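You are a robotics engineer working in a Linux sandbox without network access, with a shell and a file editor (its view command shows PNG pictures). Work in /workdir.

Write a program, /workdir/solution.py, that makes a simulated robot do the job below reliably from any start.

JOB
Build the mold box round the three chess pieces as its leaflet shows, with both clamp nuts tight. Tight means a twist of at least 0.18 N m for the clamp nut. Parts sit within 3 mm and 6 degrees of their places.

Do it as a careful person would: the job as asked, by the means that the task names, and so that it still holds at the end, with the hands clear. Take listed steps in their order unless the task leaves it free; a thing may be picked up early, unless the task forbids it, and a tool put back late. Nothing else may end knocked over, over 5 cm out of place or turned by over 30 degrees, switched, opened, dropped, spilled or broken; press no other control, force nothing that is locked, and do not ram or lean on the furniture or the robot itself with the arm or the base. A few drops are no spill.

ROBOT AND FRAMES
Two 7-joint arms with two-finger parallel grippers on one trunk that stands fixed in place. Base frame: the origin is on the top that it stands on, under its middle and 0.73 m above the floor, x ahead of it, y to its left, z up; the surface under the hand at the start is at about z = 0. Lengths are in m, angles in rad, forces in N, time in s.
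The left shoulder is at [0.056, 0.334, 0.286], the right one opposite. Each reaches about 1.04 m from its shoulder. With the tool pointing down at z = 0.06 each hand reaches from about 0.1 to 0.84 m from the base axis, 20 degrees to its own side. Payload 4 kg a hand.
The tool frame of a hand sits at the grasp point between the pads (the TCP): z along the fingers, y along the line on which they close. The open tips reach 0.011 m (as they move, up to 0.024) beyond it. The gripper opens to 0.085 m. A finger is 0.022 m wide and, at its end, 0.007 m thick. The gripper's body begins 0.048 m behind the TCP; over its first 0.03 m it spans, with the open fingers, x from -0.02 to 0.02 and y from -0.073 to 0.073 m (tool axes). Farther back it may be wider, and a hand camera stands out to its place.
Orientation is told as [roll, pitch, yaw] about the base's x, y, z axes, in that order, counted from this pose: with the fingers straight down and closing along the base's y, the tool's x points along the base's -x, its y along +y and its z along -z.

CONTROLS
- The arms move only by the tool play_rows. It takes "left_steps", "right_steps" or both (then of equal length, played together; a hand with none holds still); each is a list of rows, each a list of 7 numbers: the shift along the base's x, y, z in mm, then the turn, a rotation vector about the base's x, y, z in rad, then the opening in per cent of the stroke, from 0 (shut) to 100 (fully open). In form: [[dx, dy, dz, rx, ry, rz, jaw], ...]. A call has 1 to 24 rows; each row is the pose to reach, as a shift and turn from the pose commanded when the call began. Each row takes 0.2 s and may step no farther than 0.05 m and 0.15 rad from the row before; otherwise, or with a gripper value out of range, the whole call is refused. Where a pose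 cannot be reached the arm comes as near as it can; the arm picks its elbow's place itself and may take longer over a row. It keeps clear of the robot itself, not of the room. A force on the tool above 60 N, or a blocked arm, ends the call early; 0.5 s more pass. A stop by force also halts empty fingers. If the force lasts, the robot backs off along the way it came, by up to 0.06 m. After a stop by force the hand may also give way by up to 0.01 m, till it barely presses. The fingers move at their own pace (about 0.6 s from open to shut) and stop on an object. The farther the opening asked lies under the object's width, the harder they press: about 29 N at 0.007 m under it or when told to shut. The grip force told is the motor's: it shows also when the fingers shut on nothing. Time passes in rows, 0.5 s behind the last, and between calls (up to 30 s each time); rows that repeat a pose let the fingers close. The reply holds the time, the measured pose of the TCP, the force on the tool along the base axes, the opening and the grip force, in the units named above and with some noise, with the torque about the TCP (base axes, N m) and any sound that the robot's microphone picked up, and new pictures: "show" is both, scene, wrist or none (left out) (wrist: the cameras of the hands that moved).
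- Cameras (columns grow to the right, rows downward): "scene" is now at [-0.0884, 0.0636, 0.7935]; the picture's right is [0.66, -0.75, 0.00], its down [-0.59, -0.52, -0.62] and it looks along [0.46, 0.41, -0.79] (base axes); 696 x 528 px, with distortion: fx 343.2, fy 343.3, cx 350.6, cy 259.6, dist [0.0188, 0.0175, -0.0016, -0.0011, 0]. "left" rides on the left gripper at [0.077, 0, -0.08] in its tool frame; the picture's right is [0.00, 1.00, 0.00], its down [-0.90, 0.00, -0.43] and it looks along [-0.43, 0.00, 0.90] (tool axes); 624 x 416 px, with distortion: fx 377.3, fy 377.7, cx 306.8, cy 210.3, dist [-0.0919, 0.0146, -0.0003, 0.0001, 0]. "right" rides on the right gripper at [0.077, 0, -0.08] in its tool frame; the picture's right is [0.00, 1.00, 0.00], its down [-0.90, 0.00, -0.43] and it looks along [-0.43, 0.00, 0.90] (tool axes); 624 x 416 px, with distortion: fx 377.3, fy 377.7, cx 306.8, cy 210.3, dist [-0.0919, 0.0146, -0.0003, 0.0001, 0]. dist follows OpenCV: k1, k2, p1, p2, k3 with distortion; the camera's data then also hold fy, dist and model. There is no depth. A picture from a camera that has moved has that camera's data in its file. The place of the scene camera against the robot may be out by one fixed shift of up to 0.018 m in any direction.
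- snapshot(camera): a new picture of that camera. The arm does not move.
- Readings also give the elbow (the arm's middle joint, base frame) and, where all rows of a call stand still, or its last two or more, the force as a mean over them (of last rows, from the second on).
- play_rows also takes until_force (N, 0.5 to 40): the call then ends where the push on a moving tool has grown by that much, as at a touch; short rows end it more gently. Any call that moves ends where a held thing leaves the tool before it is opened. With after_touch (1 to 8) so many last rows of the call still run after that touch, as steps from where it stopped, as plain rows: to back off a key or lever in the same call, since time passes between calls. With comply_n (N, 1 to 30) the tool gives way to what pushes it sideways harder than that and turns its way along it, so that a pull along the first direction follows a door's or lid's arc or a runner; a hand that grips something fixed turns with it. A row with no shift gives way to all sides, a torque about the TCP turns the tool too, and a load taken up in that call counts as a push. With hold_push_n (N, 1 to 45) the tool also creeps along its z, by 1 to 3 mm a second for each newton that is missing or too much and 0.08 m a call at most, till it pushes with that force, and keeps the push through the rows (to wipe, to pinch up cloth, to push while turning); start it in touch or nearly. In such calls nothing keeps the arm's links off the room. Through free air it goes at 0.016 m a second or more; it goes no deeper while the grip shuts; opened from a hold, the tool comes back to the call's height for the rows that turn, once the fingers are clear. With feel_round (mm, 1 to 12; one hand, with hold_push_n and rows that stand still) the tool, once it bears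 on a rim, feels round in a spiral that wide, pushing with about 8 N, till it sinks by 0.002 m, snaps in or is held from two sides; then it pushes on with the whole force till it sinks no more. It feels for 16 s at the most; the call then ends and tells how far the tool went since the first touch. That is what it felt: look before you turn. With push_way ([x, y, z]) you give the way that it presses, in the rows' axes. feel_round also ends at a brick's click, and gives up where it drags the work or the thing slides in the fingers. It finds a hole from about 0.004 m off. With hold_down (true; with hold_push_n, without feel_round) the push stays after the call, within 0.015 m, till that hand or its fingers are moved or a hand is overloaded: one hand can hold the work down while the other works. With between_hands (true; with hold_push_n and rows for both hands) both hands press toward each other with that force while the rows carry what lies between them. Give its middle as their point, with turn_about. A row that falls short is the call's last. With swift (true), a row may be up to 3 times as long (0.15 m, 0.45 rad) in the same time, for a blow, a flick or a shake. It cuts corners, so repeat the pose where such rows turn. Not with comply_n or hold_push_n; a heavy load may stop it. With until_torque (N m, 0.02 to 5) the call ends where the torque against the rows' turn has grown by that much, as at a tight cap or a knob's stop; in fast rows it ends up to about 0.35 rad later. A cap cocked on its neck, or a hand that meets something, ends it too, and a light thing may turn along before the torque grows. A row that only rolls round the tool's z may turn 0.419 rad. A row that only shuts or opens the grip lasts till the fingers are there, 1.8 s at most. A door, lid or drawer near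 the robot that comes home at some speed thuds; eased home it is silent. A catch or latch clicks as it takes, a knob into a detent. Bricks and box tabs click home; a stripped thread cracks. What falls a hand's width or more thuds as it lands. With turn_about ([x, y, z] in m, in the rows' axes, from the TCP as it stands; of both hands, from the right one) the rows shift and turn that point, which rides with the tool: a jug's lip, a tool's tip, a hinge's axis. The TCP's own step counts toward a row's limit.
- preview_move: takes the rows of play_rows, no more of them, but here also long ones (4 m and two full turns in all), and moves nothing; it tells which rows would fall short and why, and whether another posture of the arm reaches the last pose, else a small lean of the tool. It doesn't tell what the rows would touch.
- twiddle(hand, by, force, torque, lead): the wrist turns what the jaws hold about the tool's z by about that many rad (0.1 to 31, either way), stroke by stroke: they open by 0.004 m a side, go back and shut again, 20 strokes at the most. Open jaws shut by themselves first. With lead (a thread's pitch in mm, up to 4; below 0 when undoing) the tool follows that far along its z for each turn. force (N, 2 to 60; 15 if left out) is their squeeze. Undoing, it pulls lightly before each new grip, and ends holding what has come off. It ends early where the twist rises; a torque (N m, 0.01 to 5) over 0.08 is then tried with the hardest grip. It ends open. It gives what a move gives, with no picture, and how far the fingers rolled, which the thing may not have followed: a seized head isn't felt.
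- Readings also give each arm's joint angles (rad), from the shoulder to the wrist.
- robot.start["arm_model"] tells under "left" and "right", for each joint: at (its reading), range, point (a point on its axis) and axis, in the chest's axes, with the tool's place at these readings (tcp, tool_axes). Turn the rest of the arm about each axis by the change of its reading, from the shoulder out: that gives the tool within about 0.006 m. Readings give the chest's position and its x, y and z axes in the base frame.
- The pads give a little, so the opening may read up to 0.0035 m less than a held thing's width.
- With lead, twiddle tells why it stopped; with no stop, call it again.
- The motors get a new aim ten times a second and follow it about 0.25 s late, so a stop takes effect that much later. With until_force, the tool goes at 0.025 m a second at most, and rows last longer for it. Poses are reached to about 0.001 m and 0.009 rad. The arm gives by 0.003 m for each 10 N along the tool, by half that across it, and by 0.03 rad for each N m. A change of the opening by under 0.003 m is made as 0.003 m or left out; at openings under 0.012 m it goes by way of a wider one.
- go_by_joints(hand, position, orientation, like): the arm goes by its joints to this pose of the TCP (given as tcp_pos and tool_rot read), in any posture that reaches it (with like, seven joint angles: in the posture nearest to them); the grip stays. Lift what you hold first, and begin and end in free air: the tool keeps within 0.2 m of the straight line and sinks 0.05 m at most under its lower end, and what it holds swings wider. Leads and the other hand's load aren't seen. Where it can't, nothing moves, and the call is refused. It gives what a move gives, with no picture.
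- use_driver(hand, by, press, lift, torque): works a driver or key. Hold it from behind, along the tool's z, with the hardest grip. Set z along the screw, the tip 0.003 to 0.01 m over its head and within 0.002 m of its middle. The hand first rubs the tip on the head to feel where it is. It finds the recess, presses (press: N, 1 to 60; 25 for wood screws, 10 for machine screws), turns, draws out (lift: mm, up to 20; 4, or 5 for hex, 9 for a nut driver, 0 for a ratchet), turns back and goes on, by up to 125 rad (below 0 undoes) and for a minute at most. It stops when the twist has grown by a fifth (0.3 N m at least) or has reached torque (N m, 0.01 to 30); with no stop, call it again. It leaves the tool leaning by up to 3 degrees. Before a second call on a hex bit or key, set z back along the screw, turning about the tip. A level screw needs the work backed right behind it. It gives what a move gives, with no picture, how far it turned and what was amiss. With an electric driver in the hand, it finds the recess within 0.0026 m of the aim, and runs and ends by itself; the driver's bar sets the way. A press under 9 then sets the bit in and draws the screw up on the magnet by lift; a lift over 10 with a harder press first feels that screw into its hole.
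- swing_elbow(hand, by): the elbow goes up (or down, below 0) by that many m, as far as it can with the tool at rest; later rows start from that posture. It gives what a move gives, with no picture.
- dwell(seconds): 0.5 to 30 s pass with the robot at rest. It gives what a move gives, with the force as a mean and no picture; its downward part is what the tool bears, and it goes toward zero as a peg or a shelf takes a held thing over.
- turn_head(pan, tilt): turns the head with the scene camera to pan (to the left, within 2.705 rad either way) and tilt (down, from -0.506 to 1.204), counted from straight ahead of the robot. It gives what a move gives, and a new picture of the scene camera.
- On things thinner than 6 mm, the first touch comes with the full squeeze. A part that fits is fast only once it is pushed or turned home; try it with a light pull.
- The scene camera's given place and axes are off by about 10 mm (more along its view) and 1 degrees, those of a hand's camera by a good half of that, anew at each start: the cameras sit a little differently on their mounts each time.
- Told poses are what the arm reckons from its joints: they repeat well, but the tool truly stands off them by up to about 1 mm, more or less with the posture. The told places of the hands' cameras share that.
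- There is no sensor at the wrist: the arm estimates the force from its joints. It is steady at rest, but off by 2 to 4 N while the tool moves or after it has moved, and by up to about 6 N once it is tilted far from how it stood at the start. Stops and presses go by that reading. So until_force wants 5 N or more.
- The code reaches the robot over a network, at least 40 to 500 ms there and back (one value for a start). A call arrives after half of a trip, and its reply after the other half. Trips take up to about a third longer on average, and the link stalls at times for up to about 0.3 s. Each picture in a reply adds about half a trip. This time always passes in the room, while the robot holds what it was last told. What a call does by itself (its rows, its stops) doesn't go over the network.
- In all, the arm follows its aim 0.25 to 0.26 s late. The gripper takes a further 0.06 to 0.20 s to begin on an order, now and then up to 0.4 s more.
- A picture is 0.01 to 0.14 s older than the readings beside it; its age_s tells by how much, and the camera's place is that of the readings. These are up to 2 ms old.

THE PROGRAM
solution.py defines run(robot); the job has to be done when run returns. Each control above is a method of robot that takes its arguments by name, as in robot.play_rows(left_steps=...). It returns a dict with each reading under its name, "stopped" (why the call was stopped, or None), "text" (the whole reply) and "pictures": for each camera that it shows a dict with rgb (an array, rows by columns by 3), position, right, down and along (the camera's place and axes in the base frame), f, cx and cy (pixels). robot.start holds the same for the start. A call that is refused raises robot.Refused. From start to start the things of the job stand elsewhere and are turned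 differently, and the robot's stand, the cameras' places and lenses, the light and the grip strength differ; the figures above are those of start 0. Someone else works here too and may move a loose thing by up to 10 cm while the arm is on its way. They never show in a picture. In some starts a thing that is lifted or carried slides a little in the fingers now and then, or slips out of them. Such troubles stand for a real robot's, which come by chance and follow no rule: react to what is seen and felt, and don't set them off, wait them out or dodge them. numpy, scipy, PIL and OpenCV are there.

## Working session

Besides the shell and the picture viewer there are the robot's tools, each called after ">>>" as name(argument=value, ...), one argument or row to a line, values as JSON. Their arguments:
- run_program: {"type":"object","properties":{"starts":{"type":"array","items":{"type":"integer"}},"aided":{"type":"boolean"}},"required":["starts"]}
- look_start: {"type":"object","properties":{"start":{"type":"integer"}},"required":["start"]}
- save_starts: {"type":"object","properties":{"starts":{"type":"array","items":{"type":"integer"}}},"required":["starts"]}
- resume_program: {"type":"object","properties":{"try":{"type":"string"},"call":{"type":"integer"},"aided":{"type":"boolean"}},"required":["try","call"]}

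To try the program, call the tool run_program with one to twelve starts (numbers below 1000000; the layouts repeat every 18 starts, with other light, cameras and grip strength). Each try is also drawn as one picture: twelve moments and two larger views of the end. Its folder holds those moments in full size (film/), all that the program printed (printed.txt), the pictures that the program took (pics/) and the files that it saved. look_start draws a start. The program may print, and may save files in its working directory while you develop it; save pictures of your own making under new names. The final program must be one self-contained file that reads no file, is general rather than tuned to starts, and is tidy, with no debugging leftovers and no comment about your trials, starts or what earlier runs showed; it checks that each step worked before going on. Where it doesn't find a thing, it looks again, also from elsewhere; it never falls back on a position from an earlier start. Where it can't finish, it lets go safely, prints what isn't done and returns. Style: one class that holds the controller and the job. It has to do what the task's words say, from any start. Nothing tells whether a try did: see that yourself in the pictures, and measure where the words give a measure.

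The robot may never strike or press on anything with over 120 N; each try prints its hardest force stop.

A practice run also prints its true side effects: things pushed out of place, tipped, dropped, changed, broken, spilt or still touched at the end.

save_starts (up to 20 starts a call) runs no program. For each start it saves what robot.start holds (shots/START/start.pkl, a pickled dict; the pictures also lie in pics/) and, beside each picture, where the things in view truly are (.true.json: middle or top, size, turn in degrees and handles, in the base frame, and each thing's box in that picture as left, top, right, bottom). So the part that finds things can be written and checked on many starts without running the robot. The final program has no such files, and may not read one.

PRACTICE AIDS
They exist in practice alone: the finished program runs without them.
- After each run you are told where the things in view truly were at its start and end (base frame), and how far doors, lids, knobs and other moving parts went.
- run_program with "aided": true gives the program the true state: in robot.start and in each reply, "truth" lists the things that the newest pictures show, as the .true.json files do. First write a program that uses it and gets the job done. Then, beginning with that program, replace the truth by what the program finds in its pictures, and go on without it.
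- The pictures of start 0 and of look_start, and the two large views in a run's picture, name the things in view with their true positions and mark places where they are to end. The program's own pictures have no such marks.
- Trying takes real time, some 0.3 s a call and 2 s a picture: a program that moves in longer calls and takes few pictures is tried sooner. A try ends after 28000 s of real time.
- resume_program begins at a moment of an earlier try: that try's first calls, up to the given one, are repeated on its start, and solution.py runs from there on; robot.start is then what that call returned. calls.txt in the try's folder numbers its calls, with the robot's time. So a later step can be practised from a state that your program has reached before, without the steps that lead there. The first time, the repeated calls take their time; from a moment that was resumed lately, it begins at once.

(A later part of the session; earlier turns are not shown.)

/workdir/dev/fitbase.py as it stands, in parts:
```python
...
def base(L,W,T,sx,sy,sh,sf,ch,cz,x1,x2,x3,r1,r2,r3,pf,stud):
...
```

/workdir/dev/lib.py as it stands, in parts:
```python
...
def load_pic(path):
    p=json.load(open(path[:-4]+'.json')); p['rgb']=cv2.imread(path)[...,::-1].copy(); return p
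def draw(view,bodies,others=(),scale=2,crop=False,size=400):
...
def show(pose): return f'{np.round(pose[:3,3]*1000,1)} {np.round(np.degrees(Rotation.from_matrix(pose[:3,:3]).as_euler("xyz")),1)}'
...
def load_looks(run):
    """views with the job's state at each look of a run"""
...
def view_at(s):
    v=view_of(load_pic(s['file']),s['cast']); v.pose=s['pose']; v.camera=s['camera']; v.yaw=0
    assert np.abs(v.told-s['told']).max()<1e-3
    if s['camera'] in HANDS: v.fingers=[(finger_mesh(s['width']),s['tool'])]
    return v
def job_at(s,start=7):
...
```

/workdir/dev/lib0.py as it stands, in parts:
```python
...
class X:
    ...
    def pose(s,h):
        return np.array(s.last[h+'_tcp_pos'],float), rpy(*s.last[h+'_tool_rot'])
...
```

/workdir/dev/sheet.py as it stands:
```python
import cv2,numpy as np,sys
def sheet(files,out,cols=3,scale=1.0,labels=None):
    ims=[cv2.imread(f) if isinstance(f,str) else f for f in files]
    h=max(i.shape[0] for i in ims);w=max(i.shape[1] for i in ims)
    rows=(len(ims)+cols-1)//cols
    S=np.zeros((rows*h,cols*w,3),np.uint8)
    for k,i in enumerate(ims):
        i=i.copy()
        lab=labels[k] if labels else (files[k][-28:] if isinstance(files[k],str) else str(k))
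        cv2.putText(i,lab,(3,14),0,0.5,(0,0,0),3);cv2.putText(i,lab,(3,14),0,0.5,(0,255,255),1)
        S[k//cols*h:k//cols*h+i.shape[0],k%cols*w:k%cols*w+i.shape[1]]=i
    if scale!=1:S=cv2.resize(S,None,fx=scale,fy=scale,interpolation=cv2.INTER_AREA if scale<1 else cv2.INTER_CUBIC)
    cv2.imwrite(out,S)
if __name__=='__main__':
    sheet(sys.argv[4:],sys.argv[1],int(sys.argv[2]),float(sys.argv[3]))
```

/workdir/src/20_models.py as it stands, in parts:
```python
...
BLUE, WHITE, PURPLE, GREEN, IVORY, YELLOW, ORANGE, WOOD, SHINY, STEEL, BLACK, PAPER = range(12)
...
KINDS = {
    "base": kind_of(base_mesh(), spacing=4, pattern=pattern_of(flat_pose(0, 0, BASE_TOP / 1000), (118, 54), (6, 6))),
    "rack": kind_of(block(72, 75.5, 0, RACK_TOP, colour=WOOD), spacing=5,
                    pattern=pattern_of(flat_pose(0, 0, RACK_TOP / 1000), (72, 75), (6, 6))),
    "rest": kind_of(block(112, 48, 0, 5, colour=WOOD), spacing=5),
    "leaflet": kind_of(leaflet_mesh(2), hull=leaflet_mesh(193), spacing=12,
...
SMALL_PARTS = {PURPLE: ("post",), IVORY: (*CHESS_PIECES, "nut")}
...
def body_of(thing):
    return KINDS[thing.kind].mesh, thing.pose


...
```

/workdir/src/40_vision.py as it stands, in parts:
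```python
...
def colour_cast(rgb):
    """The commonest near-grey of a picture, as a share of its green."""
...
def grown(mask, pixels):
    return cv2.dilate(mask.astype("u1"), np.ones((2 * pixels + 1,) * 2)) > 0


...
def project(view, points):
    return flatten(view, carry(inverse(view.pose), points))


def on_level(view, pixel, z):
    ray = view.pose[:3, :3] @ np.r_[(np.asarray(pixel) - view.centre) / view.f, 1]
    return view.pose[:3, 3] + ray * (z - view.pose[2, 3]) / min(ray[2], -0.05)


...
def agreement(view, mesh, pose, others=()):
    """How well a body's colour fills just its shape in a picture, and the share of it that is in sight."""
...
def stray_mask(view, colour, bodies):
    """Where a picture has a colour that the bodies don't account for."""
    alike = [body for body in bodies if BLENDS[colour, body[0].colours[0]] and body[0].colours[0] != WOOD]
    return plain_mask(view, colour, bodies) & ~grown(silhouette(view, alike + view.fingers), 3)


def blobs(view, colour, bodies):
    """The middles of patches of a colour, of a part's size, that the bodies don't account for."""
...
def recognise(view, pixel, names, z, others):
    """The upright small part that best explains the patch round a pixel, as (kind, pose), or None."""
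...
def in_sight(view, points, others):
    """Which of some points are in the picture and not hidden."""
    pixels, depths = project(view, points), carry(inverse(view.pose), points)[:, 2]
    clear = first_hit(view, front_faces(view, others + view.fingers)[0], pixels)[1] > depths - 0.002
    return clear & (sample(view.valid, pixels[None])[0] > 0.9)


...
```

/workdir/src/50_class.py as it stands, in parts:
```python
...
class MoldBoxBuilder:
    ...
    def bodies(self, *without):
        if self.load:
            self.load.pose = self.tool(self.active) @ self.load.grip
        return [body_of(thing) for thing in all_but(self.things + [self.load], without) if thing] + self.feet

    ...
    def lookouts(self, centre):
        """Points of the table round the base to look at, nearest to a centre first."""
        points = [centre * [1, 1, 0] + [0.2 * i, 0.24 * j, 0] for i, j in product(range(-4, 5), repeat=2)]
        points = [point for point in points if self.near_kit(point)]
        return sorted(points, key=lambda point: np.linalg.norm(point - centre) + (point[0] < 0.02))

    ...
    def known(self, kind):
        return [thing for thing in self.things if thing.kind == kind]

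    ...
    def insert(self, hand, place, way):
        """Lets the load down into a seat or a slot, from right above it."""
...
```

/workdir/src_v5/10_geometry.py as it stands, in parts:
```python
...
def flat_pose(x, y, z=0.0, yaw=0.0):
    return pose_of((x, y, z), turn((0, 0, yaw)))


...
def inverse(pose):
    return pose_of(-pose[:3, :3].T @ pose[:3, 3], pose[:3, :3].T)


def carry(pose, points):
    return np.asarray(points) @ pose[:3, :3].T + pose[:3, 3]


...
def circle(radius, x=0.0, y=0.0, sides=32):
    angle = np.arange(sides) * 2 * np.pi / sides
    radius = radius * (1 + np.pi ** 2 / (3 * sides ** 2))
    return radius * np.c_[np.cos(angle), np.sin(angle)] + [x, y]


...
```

```bash
cd /workdir; sed -n 121,260p runs/033_start125/printed.txt | grep -v "travel\|unwind" | cut -c1-160 | head -50; cat > dev/t53.py <<'E'
import sys; sys.path.insert(0,'/workdir/dev')
from lib import *
L=load_looks(sys.argv[1]); ns=[int(a) for a in sys.argv[3:]]; ims=[];labs=[]
col={'ivory':IVORY,'purple':PURPLE,'orange':ORANGE}[sys.argv[2]]
for s in L:
    if s['n'] in ns:
        v=view_at(s); J=job_at(s,int(sys.argv[1].split('start')[1])); im=np.clip(v.rgb[...,::-1],0,255).astype('u1').copy()
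        m=stray_mask(v,col,J.bodies()); e=grown(m,1)&~m; im[e]=(0,0,255)
        for p in blobs(v,col,J.bodies()): cv2.circle(im,tuple(int(a) for a in p),4,(255,0,255),-1)
        ims.append(im); labs.append(f"{s['n']} {s['camera']} {np.round(s['cast'],3)} own {np.round(colour_cast(load_pic(s['file'])['rgb']),3)}")
sheet(ims,'/workdir/v/t53.jpg',3,0.9,labs)
E
python3 dev/t53.py 033_start125 ivory 7 49 52 55 57 60 153 155 166
```

```text
[195 t591 c50 w496] examined ['rook', 'nut'] [0.557 0.507 0.02 ]
[205 t616 c53 w517] examined ['rook', 'nut'] [0.382 0.506 0.02 ]
[220 t656 c57 w554] examined ['rook', 'nut'] [0.542 0.352 0.02 ]
[233 t708 c63 w596] examined ['rook', 'nut'] [0.55  0.235 0.02 ]
[245 t737 c67 w618] examined ['rook', 'nut'] [0.264 0.506 0.02 ]
[257 t767 c70 w644] examined ['rook', 'nut'] [0.433 0.489 0.02 ]
[269 t814 c72 w673] SWING refused right [ 1.19  0.2   0.    1.27 -0.    1.67  0.01]
[269 t814 c72 w673] SWING refused right [ 1.43  0.59 -0.7   1.17  0.73  1.86  0.53]
[269 t814 c72 w673] SWING refused right [ 1.19  0.2   0.    1.27 -0.    1.67  0.01]
[273 t820 c73 w678] SWING refused right [ 0.3   0.21  0.    1.26 -0.    1.67  0.02]
[273 t820 c73 w678] SWING refused right [ 0.99  0.62 -0.72  1.19  0.77  1.86  0.52]
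[273 t820 c73 w678] SWING refused right [ 0.3   0.21  0.    1.26 -0.    1.67  0.02]
[274 t822 c74 w680] SWING refused right [ 0.3   0.21  0.    1.26 -0.    1.67  0.02]
[274 t822 c74 w680] SWING refused right [ 0.99  0.62 -0.72  1.19  0.77  1.86  0.52]
[274 t822 c74 w680] SWING refused right [ 0.3   0.21  0.    1.26 -0.    1.67  0.02]
[275 t823 c74 w681] SWING refused right [ 0.3   0.21  0.    1.26 -0.    1.67  0.02]
[275 t823 c74 w681] SWING refused right [ 0.99  0.62 -0.72  1.19  0.77  1.86  0.52]
[275 t823 c74 w681] SWING refused right [ 0.3   0.21  0.    1.26 -0.    1.67  0.02]
the right hand found no way
[276 t825 c75 w682] SWING refused right [ 0.41  0.21  0.    1.26 -0.    1.67  0.02]
[276 t825 c75 w682] SWING refused right [ 1.04  0.62 -0.72  1.2   0.77  1.86  0.52]
[276 t825 c75 w682] SWING refused right [ 0.41  0.21  0.    1.26 -0.    1.67  0.02]
[277 t826 c75 w684] SWING refused right [ 0.41  0.21  0.    1.26 -0.    1.67  0.02]
[277 t826 c75 w684] SWING refused right [ 1.04  0.62 -0.72  1.2   0.77  1.86  0.52]
[277 t826 c75 w684] SWING refused right [ 0.41  0.21  0.    1.26 -0.    1.67  0.02]
[278 t828 c75 w685] SWING refused right [ 0.41  0.21  0.    1.26 -0.    1.67  0.02]
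[278 t828 c75 w685] SWING refused right [ 1.04  0.62 -0.72  1.2   0.77  1.86  0.52]
[278 t828 c75 w685] SWING refused right [ 0.41  0.21  0.    1.26 -0.    1.67  0.02]
the right hand found no way
[279 t829 c76 w687] SWING refused right [ 0.72  0.21  0.    1.26 -0.    1.67  0.02]
[279 t829 c76 w687] SWING refused right [ 1.2   0.62 -0.72  1.2   0.77  1.86  0.52]
[279 t829 c76 w687] SWING refused right [ 0.72  0.21  0.    1.26 -0.    1.67  0.02]
[280 t831 c76 w688] SWING refused right [ 0.72  0.21  0.    1.26 -0.    1.67  0.02]
[280 t831 c76 w688] SWING refused right [ 1.2   0.62 -0.72  1.2   0.77  1.86  0.52]
[280 t831 c76 w688] SWING refused right [ 0.72  0.21  0.    1.26 -0.    1.67  0.02]
[281 t832 c77 w690] SWING refused right [ 0.72  0.21  0.    1.26 -0.    1.67  0.02]
[281 t832 c77 w690] SWING refused right [ 1.2   0.62 -0.72  1.2   0.77  1.86  0.52]
[281 t832 c77 w690] SWING refused right [ 0.72  0.21  0.    1.26 -0.    1.67  0.02]
the right hand found no way
[282 t834 c77 w694] SWING refused right [ 0.66  0.21  0.    1.26 -0.    1.67  0.02]
[282 t834 c77 w694] SWING refused right [ 1.17  0.62 -0.72  1.2   0.77  1.86  0.52]
[282 t834 c77 w694] SWING refused right [ 0.66  0.21  0.    1.26 -0.    1.67  0.02]
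[283 t835 c78 w695] SWING refused right [ 0.66  0.21  0.    1.26 -0.    1.67  0.02]
[283 t835 c78 w695] SWING refused right [ 1.17  0.62 -0.72  1.2   0.77  1.86  0.52]
[283 t835 c78 w695] SWING refused right [ 0.66  0.21  0.    1.26 -0.    1.67  0.02]
[284 t837 c78 w697] SWING refused right [ 0.66  0.21  0.    1.26 -0.    1.67  0.02]
[284 t837 c78 w697] SWING refused right [ 1.17  0.62 -0.72  1.2   0.77  1.86  0.52]
[284 t837 c78 w697] SWING refused right [ 0.66  0.21  0.    1.26 -0.    1.67  0.02]
the right hand found no way
[285 t838 c79 w699] SWING refused right [ 1.19  0.2   0.    1.27 -0.    1.67  0.01]
```

View /workdir/v/t53.jpg

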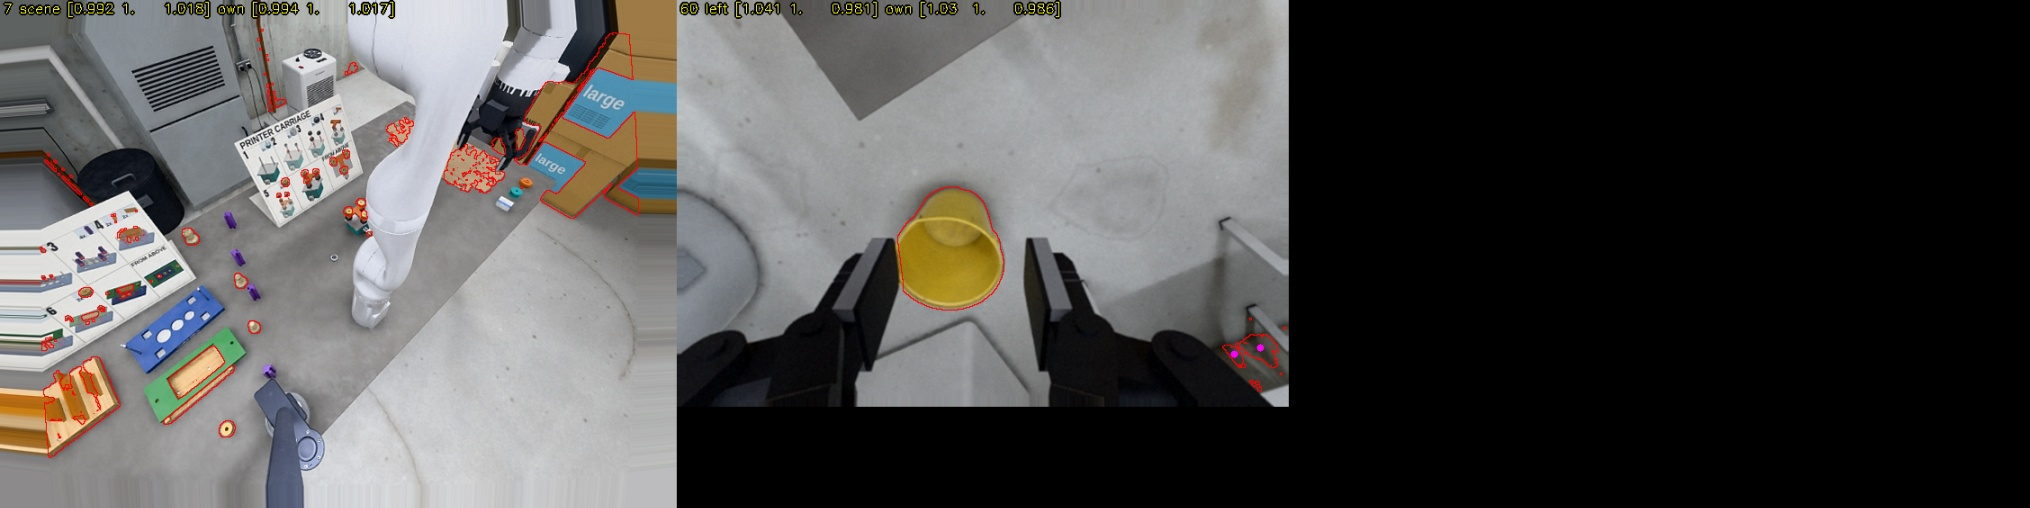

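```bash
cd /workdir; cat > dev/t54.py <<'E'
import sys; sys.path.insert(0,'/workdir/dev')
from lib import *
L=load_looks('033_start125'); p=np.array([0.636,-0.073,0.025])
for s in L:
    if s['camera']=='scene': continue
    v=view_at(s); J=job_at(s,125); px=project(v,p)
    if (px>0).all() and (px<[680,452]).all() and carry(inverse(v.pose),p)[2]>0:
        print(s['n'],s['camera'],px.round(),'dist %.2f'%np.linalg.norm(p-v.pose[:3,3]),'sight',in_sight(v,p[None],J.bodies()),'blob',[q.round() for q in blobs(v,IVORY,J.bodies()) if np.linalg.norm(q-px)<30])
J=job_at(L[20],125); print(np.array(J.lookouts(J.base.pose[:3,3])).round(2)[:,:2].tolist())
E
python3 dev/t54.py; sed -n 200,330p runs/033_start125/printed.txt | grep -v "SWING" | cut -c1-160 | head -30; grep -n "26[0-9] " runs/033_start125/calls.txt | cut -c1-250 | tail -14
```

```text
19 left [ 48. 440.] dist 0.42 sight [False] blob []
35 right [ 52. 441.] dist 0.42 sight [False] blob []
50 left [425.  42.] dist 0.48 sight [False] blob []
53 left [  2. 431.] dist 0.62 sight [False] blob []
56 left [123. 292.] dist 0.47 sight [False] blob [array([110., 287.])]
75 left [ 73. 415.] dist 0.60 sight [False] blob []
83 left [459. 335.] dist 0.67 sight [False] blob []
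98 left [ 72. 426.] dist 0.65 sight [False] blob []
100 left [131. 300.] dist 0.54 sight [False] blob []
106 left [133. 300.] dist 0.54 sight [False] blob []
114 left [280. 299.] dist 0.48 sight [False] blob []
118 left [ 70. 161.] dist 0.31 sight [False] blob []
120 left [ 71. 162.] dist 0.31 sight [False] blob []
123 left [517. 218.] dist 0.33 sight [ True] blob [array([517., 220.])]
138 left [238. 215.] dist 0.56 sight [False] blob []
149 left [467. 416.] dist 0.98 sight [False] blob []
154 right [232. 178.] dist 0.36 sight [ True] blob [array([235., 177.])]
156 right [131. 234.] dist 0.40 sight [ True] blob [array([132., 233.])]
218 left [ 89. 404.] dist 0.57 sight [False] blob []
220 left [349. 337.] dist 0.66 sight [False] blob []
229 left [268. 313.] dist 0.54 sight [False] blob []
262 right [313.  52.] dist 0.27 sight [ True] blob [array([311.,  49.])]
[[0.39, 0.1], [0.59, 0.1], [0.19, 0.1], [0.39, -0.14], [0.39, 0.34], [0.59, -0.14], [0.59, 0.34], [0.19, -0.14], [0.19, 0.34], [0.79, 0.1], [0.79, -0.14], [0.79, 0.34], [0.39, -0.38], [0.39, 0.58], [0.19, -0.38], [0.19, 0.58], [0.59, -0.38], [0.59, 0.58], [-0.01, 0.1], [-0.01, -0.14], [-0.01, 0.34]]
the right hand found no way
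[282 t834 c77 w694] unwind right [ 1.68  1.02 -1.45  1.13  1.53  2.05  1.03]
[283 t835 c78 w695] unwind right [ 1.68  1.02 -1.45  1.13  1.53  2.05  1.03]
[284 t837 c78 w697] unwind right [ 1.68  1.02 -1.45  1.13  1.53  2.05  1.03]
the right hand found no way
[285 t838 c79 w699] unwind right [ 1.68  1.02 -1.45  1.13  1.53  2.05  1.03]
[286 t840 c79 w701] unwind right [ 1.68  1.02 -1.45  1.13  1.53  2.05  1.03]
[287 t842 c80 w702] unwind right [ 1.68  1.02 -1.45  1.13  1.53  2.05  1.03]
the right hand found no way
[288 t843 c80 w703] unwind right [ 1.68  1.02 -1.45  1.13  1.53  2.05  1.03]
[289 t845 c81 w705] unwind right [ 1.68  1.02 -1.45  1.13  1.53  2.05  1.03]
[290 t846 c81 w707] unwind right [ 1.68  1.02 -1.45  1.13  1.53  2.05  1.03]
the right hand found no way
[291 t848 c82 w708] unwind right [ 1.68  1.02 -1.45  1.13  1.53  2.05  1.03]
[292 t849 c82 w710] unwind right [ 1.68  1.02 -1.45  1.13  1.53  2.05  1.03]
[293 t850 c82 w711] unwind right [ 1.68  1.02 -1.45  1.13  1.53  2.05  1.03]
the right hand found no way
[294 t852 c83 w712] unwind right [ 1.68  1.02 -1.45  1.13  1.53  2.05  1.03]
[295 t854 c83 w714] unwind right [ 1.68  1.02 -1.45  1.13  1.53  2.05  1.03]
[296 t855 c84 w715] unwind right [ 1.68  1.02 -1.45  1.13  1.53  2.05  1.03]
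the right hand found no way
[297 t856 c84 w716] unwind right [ 1.68  1.02 -1.45  1.13  1.53  2.05  1.03]
[298 t865 c85 w722] unwind left [ 1.13  0.2  -0.07  1.27  0.01  1.67 -0.  ]
[299 t867 c86 w724] unwind left [ 1.13  0.2  -0.07  1.27  0.01  1.67  0.  ]
[300 t869 c86 w726] unwind left [ 1.13  0.2  -0.07  1.27  0.01  1.67  0.  ]
the left hand found no way
[301 t877 c86 w730] unwind left [-1.51 -0.1   0.08  1.59  0.    1.65 -0.02]
[302 t878 c87 w731] unwind right [ 1.68  1.02 -1.45  1.13  1.53  2.05  1.03]
[303 t880 c87 w732] unwind right [ 1.68  1.02 -1.45  1.13  1.53  2.05  1.03]
[304 t881 c88 w734] unwind right [ 1.68  1.02 -1.45  1.13  1.53  2.05  1.03]
260:260 787.0 s play_rows
261:261 789.2 s swing_elbow
262:262 789.5 s snapshot
263:263 794.9 s play_rows
264:264 795.2 s snapshot
265:265 800.4 s play_rows
266:266 802.9 s swing_elbow
267:267 803.3 s snapshot
268:268 811.2 s play_rows
269:269 813.5 s play_rows
```

```bash
cd /workdir; grep -nE "^\[(25[7-9]|26[0-9]|27[0-3]) " runs/033_start125/printed.txt | cut -c1-200; cat > dev/t55.py <<'E'
import sys; sys.path.insert(0,'/workdir/dev')
from lib import *
L=load_looks('033_start125'); p=np.array([0.636,-0.073,0.025]); ims=[]
for s in L:
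    if s['n'] in (56,123,154,156,262,264,267):
        v=view_at(s); J=job_at(s,125); px=project(v,p)
        bl=blobs(v,IVORY,J.bodies())
        print(s['n'],[on_level(v,q,0.02).round(3)[:2].tolist() for q in bl])
        b=[q for q in bl if np.linalg.norm(q-px)<30]
        if b:
            r=recognise(v,b[0],SMALL_PARTS[IVORY],0.0,J.bodies()); print('  ',r and (r[0],show(r[1])), agreement(v,KINDS['rook'].mesh,flat_pose(0.637,-0.0735),J.bodies()))
        im=draw(v,[body_of(t) for t in J.known('leaflet')],scale=1)
        for q in bl: cv2.circle(im,tuple(int(a) for a in q),4,(255,0,255),-1)
        ims.append(im)
sheet(ims[:6],'/workdir/v/t55.jpg',3,0.9)
E
python3 dev/t55.py
```

```text
152:[257 t767 c70 w644] examined ['rook', 'nut'] [0.433 0.489 0.02 ]
153:[259 t782 c71 w652] unwind left [-1.55 -0.09  0.04  1.58  0.    1.65 -0.01]
154:[261 t789 c71 w656] travel right [ 0.61  -0.119  0.224] [ 0.   -0.6   1.33] J [-0.07  0.61 -0.25  1.49 -0.53  0.9  -1.64]
155:[263 t795 c71 w660] travel right [0.41  0.07  0.201] [ 0.    0.3  -2.99] J [ 0.77  0.51 -0.31  1.62  0.5   0.9  -1.18]
156:[266 t803 c71 w666] travel right [0.284 0.035 0.201] [-0.    0.3  -1.03] J [ 0.45  0.39 -0.48  1.85 -0.14  0.84  1.32]
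157:[269 t814 c72 w673] SWING refused right [ 1.19  0.2   0.    1.27 -0.    1.67  0.01]
158:[269 t814 c72 w673] SWING refused right [ 1.43  0.59 -0.7   1.17  0.73  1.86  0.53]
159:[269 t814 c72 w673] SWING refused right [ 1.19  0.2   0.    1.27 -0.    1.67  0.01]
160:[269 t814 c72 w673] unwind right [ 1.67  0.97 -1.41  1.08  1.46  2.05  1.05]
161:[271 t817 c72 w675] travel right [-0.115  0.213  0.224] [-0.   -0.6   0.54] J [ 1.66  1.06 -1.31  1.27  1.46  1.89  0.9 ]
162:[273 t820 c73 w678] SWING refused right [ 0.3   0.21  0.    1.26 -0.    1.67  0.02]
163:[273 t820 c73 w678] SWING refused right [ 0.99  0.62 -0.72  1.19  0.77  1.86  0.52]
164:[273 t820 c73 w678] SWING refused right [ 0.3   0.21  0.    1.26 -0.    1.67  0.02]
165:[273 t820 c73 w678] unwind right [ 1.68  1.02 -1.45  1.13  1.53  2.05  1.03]
56 [[0.651, -0.081]]
   None (np.float64(0.8907563025210085), np.float64(0.36177474402730375))
123 [[0.64, -0.074]]
   ('rook', '[637.5 -73.3  -0.1] [-0. -0. -0.]') (np.float64(0.8796147672552167), np.float64(1.0))
154 [[0.622, 0.031], [0.638, -0.074]]
   ('rook', '[636.7 -73.8   0. ] [ 0.  0. -0.]') (np.float64(0.8962868117797695), np.float64(1.0))
156 [[0.638, -0.073]]
   ('rook', '[636.2 -73.5  -0. ] [-0. -0.  0.]') (np.float64(0.8778523489932886), np.float64(1.0))
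262 [[0.638, -0.072], [0.61, 0.033], [0.917, 0.037], [0.724, 0.126]]
   ('rook', '[637.1 -74.8  -0. ] [-0. -0. -0.]') (np.float64(0.8916544655929722), np.float64(0.8920454545454546))
264 [[0.54, 0.056]]
267 [[0.191, 0.099]]
```

View /workdir/v/t55.jpg

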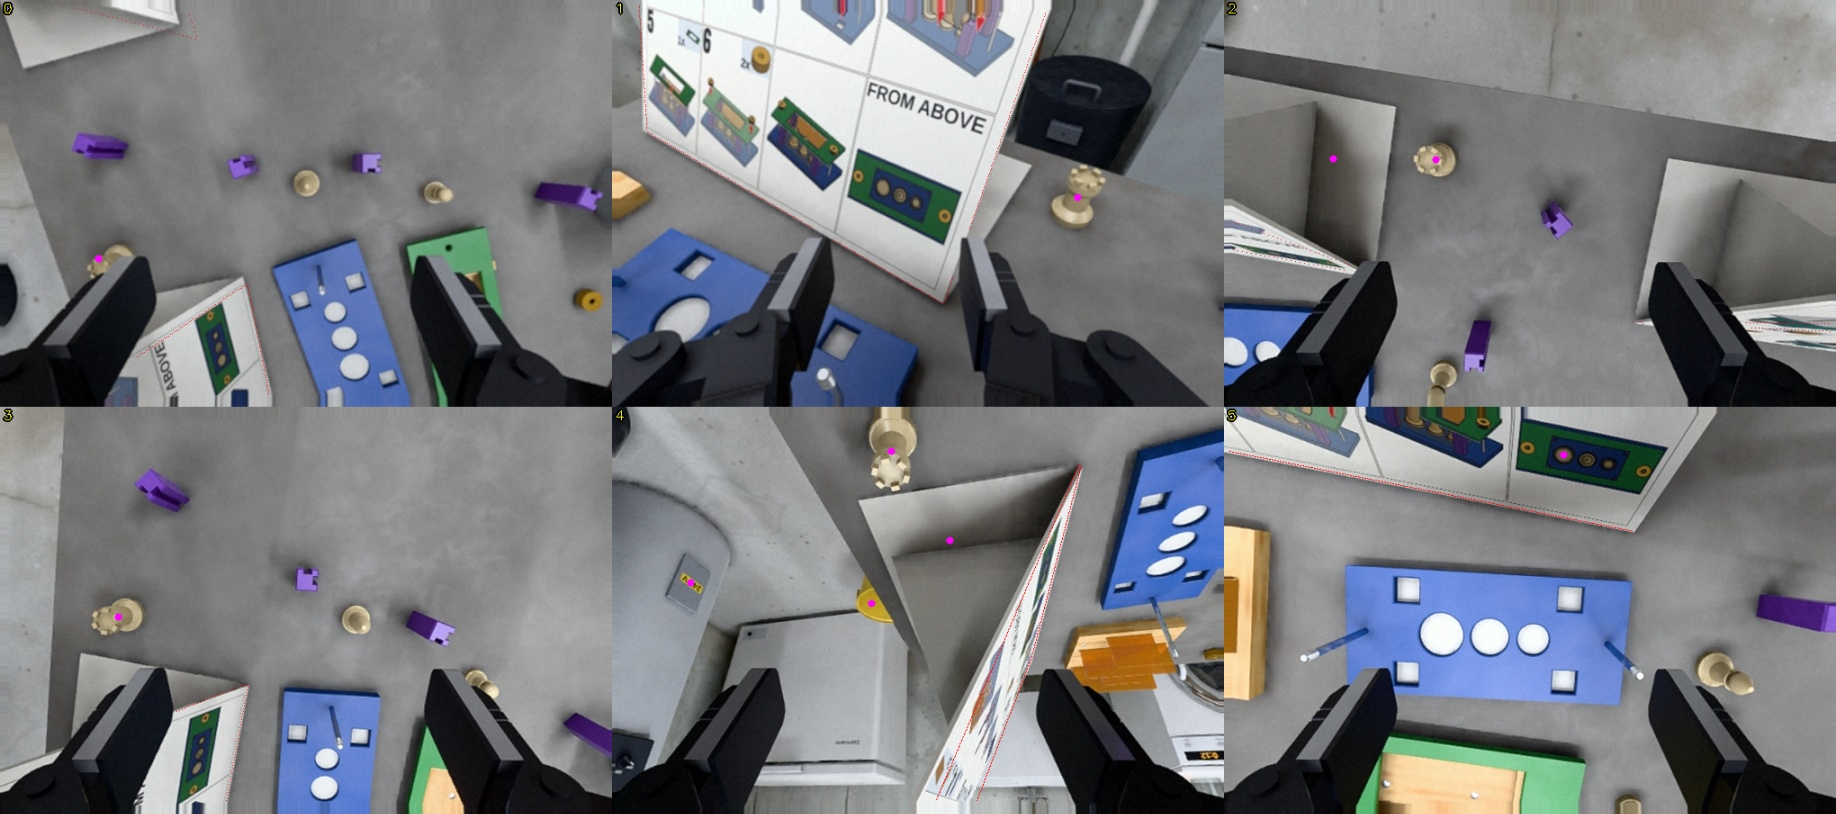

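```bash
cd /workdir; grep -nE "^\[(13[5-9]|1[4-6][0-9]) " runs/033_start130/printed.txt | cut -c1-200; ls runs/033_start130/pics | tail -12; ls runs/033_start130/*.pkl; grep -E "picked (short|long) wall width 0.0[56]|SETTLE short" runs/033*/printed.txt | sed 's/runs\/033_start//; s/printed.txt://' | cut -c1-170
```

```text
108:[135 t376 c43 w360]   shows pawn True [ 0.  -0.2  0.1] err [-0.6  0.7  0.2] yaw 173 tilt 0
109:[137 t380 c43 w363]   forget pawn [0.412 0.276 0.   ]
110:[138 t383 c43 w366] picked pawn width 0.0176 grip [ 0.2  0.4 44.3] [-179.9   -0.1   -0.1]
111:[139 t383 c43 w370]    SOUND None 0, 0.0, 1.0]] | head pan, tilt: [1.051, 1.002] | heard: thud | stopped in row 16 (left hand): the held thing left the tool; the commanded pose is now the measured
112:[139 t383 c43 w370]    stopped play_rows stopped in row 16 (left hand): the held thing left the tool; the commanded pose is now the measured one [0.3289, 0.5354, 0.1562] [1.3, 1.1, -0.6] 0.0
113:[139 t387 c43 w370] TROUBLE RuntimeError('the pawn slipped out of the fingers')
115:[141 t392 c43 w374] travel left [0.362 0.544 0.201] [ 0.    0.3  -0.64] J [-0.06  0.39  0.46  1.83  0.13  1.09 -2.08]
116:[142 t392 c43 w375]   track base True [321.9 574.3   0. ] [  0.   0. -78.] err [-0.1  0.3 -0.5] yaw 0 tilt 0
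117:[142 t392 c43 w375] inspected
118:[143 t395 c43 w377] travel left [0.354 0.493 0.281] [-0.    0.3  -1.03] J [ 0.07  0.15  0.37  1.84  0.25  1.25 -1.9 ]
119:[145 t398 c43 w380] travel left [0.273 0.562 0.155] [ 0.   -0.29 -1.81] J [-0.86  0.42  0.11  1.93 -0.17  1.08 -0.26]
120:[147 t403 c44 w383] travel left [0.296 0.523 0.155] [ 0.   -0.29  2.9 ] J [-0.64  0.37 -0.19  2.02  0.31  1.01  0.5 ]
121:[150 t410 c44 w389] travel left [0.239 0.55  0.155] [ 0.   -0.3  -0.64] J [-0.91  0.23  0.35  2.24 -0.5   0.84 -0.88]
122:[151 t410 c46 w392] SETTLE pawn [265.3 512.5  14.1] [133.3 -75.9 141.2] astray err [-0.1  0.3  0.3] yaw -86 tilt 100
123:[151 t410 c46 w392] examined ['pawn', 'nut'] [0.265 0.531 0.02 ]
124:[153 t420 c46 w397] travel left [0.289 0.565 0.281] [0.   0.3  2.51] J [-0.9   0.1   0.21  1.9  -0.34  1.22  1.87]
125:[157 t431 c46 w404] travel left [0.178 0.543 0.281] [-0.    0.3   0.15] J [-1.37  0.08 -0.58  1.93  0.22  1.39 -2.56]
126:[159 t435 c46 w407] travel left [0.076 0.624 0.155] [-0.   -0.29 -1.03] J [-1.96  0.41 -0.39  1.99  0.    1.03 -0.55]
127:[162 t441 c47 w412] travel left [0.12  0.614 0.155] [ 0.   -0.29 -2.6 ] J [-1.33  0.36 -0.19  2.04  0.28  1.01  0.42]
128:[165 t449 c47 w417] travel left [0.06  0.592 0.155] [ 0.   -0.29  0.15] J [-1.55  0.17  0.42  2.33 -0.51  0.79 -0.94]
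129:[166 t449 c47 w419] SETTLE nut [ 91.1 598.6   0. ] [0. 0. 0.]  err [0.1 0.6 0. ] yaw -137 tilt 0
130:[166 t449 c47 w419] examined ['nut'] [0.092 0.597 0.02 ]
131:[166 t449 c47 w419] sought pawn
132:[166 t449 c52 w426] plan NONE
133:[166 t449 c54 w428]   forget pawn [0.265 0.513 0.014]
134:[166 t449 c54 w428] TROUBLE RuntimeError('there is no way to take the pawn')
136:[167 t459 c54 w434] travel left [0.362 0.545 0.201] [ 0.    0.3  -0.64] J [-0.31  0.37  0.13  1.82  0.24  1.12 -2.2 ]
137:[168 t459 c54 w434]   track base True [322.2 574.3   0. ] [  0.   0. -78.] err [ 0.2  0.3 -0.5] yaw 0 tilt 0
138:[168 t459 c54 w434] inspected
139:[169 t462 c54 w436] travel left [0.304 0.505 0.281] [ 0.    0.3  -0.64] J [-0.26  0.12  0.12  1.87  0.25  1.33 -2.22]
225_left.json
225_left.png
229_left.json
229_left.png
231_left.json
231_left.png
233_left.json
233_left.png
235_left.json
235_left.png
238_left.json
238_left.png
runs/033_start130/looks.pkl
runs/033_start130/state_037.pkl
runs/033_start130/state_094.pkl
runs/033_start130/state_112.pkl
runs/033_start130/state_130.pkl
runs/033_start130/state_142.pkl
runs/033_start130/state_166.pkl
runs/033_start130/state_168.pkl
runs/033_start130/state_177.pkl
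runs/033_start130/state_179.pkl
runs/033_start130/state_188.pkl
runs/033_start130/state_191.pkl
runs/033_start130/state_200.pkl
120/[239 t634 c55 w636] SETTLE short wall [ 198.9 -101.5    2.5] [-89.6   0.  176.1] astray err [-0.2  0.6 -0.5] yaw -180 tilt 90
120/[247 t658 c61 w656] picked short wall width 0.0607 grip [-44.7  -0.2  16.6] [90.   0.2 89.8]
120/[263 t713 c62 w698] SETTLE short wall [ 446.7 -183.7    2.8] [-89.6  -0.6 119.5] astray err [-0.2  1.  -0.5] yaw -179 tilt 90
120/[275 t752 c64 w724] picked short wall width 0.0607 grip [25.2 -0.9 58.1] [139.8   0.1 -89.8]
120/[292 t793 c66 w759] SETTLE short wall [374.1 205.   65.7] [179.7   0.1 179.8]  err [-0.8 -0.5  0. ] yaw -0 tilt 180
122/[303 t793 c55 w780] picked long wall width 0.0619 grip [  7.1 -30.7  36.6] [-90.7 -50.2   0.9]
123/[357 t806 c76 w833] picked long wall width 0.0621 grip [-10.7 -31.4  33.3] [-90.3  39.6  -0.2]
124/[312 t703 c92 w777] picked long wall width 0.062 grip [32.8 30.8 16.5] [-89.9   0.3 179.8]
124/[335 t758 c95 w818] picked long wall width 0.062 grip [ -8.4 -32.   17.3] [-89.9 -49.7   0.2]
126/[244 t594 c77 w655] SETTLE short wall [342.1 139.    3.2] [ -90.6    0.1 -152.2] astray err [-1.4  0.6 -0.5] yaw -90 tilt 90
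126/[254 t622 c80 w681] picked short wall width 0.0619 grip [24.7 -1.  57.9] [140.4   0.3 -90. ]
126/[270 t654 c82 w714] SETTLE short wall [376.6 683.6  65.3] [180.    0.6  -0. ]  err [-0.   0.1  1. ] yaw -90 tilt 90
127/[374 t888 c101 w867] SETTLE short wall [481.1 100.4   2.8] [  90.2   -0.1 -179.1] astray err [ 0.5 -0.6 -0.5] yaw 180 tilt 90
127/[383 t910 c103 w883] picked short wall width 0.0608 grip [25.1  0.4 57.9] [-140.     0.3   90.1]
127/[406 t961 c106 w930] SETTLE short wall [376.5 684.6  64.9] [ 179.7    0.1 -179.7]  err [ 0.5 -0.6  0. ] yaw -180 tilt 180
128/[266 t617 c56 w625] SETTLE short wall [ 119.8 -101.5    3.7] [90.7  0.8 35.3] astray err [-1.3  0.2 -0.5] yaw 90 tilt 90
128/[274 t637 c62 w647] picked short wall width 0.0621 grip [-35.2   0.4  17.2] [-89.8   0.1 -90.4]
128/[287 t668 c63 w672] SETTLE short wall [195.5 -90.3   2.7] [ 89.7  -0.4 -60.9] astray err [-0.6 -1.4 -0.5] yaw -90 tilt 90
128/[295 t689 c66 w692] picked short wall width 0.0621 grip [24.4  0.1 58.6] [-140.1    0.3   90. ]
128/[310 t720 c67 w719] SETTLE short wall [376.4 383.2   5.4] [-0.1 -1.   0.4]  err [ 0.4 -1.5  1. ] yaw -90 tilt 90
129/[305 t714 c101 w746] SETTLE short wall [360.3 257.9   2.7] [90.1 -0.2 29.8] astray err [-0.3 -0.  -0.5] yaw -0 tilt 90
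129/[335 t776 c112 w812] picked short wall width 0.0608 grip [60.6  0.1 16.3] [-89.9  -0.1  90.2]
129/[347 t800 c113 w831] SETTLE short wall [391.9 231.4   2.7] [89.8 -0.4 -0.2] astray err [-0.2  0.4 -0.5] yaw -0 tilt 90
129/[357 t826 c115 w849] picked short wall width 0.0608 grip [24.4  0.3 57.6] [-140.2   -0.    89.9]
129/[372 t855 c116 w873] SETTLE short wall [325.4 654.4  65.2] [179.9  -0.1  -0. ]  err [-0.4 -0.7  0. ] yaw 0 tilt 180
131/[406 t1023 c86 w923] SETTLE short wall [198.3 -84.5   2.8] [-90.2   0.1 166. ] astray err [-0.2 -0.6 -0.5] yaw -180 tilt 90
131/[414 t1045 c92 w944] picked short wall width 0.0609 grip [-34.2  -0.1  16.6] [89.9  0.2 89.9]
131/[428 t1084 c94 w971] SETTLE short wall [ 199.9 -226.9    3.3] [-90.5   0.6 -59.9] astray err [-0.3 -0.4 -0.5] yaw 0 tilt 90
131/[437 t1109 c97 w991] picked short wall width 0.0609 grip [24.6  0.1 57.2] [140.    0.3 -89.8]
131/[455 t1151 c98 w1026] SETTLE short wall [375.1 204.6  64.1] [ 179.7   -0.1 -179.4]  err [ 0.  -0.2  0. ] yaw -180 tilt 0
```

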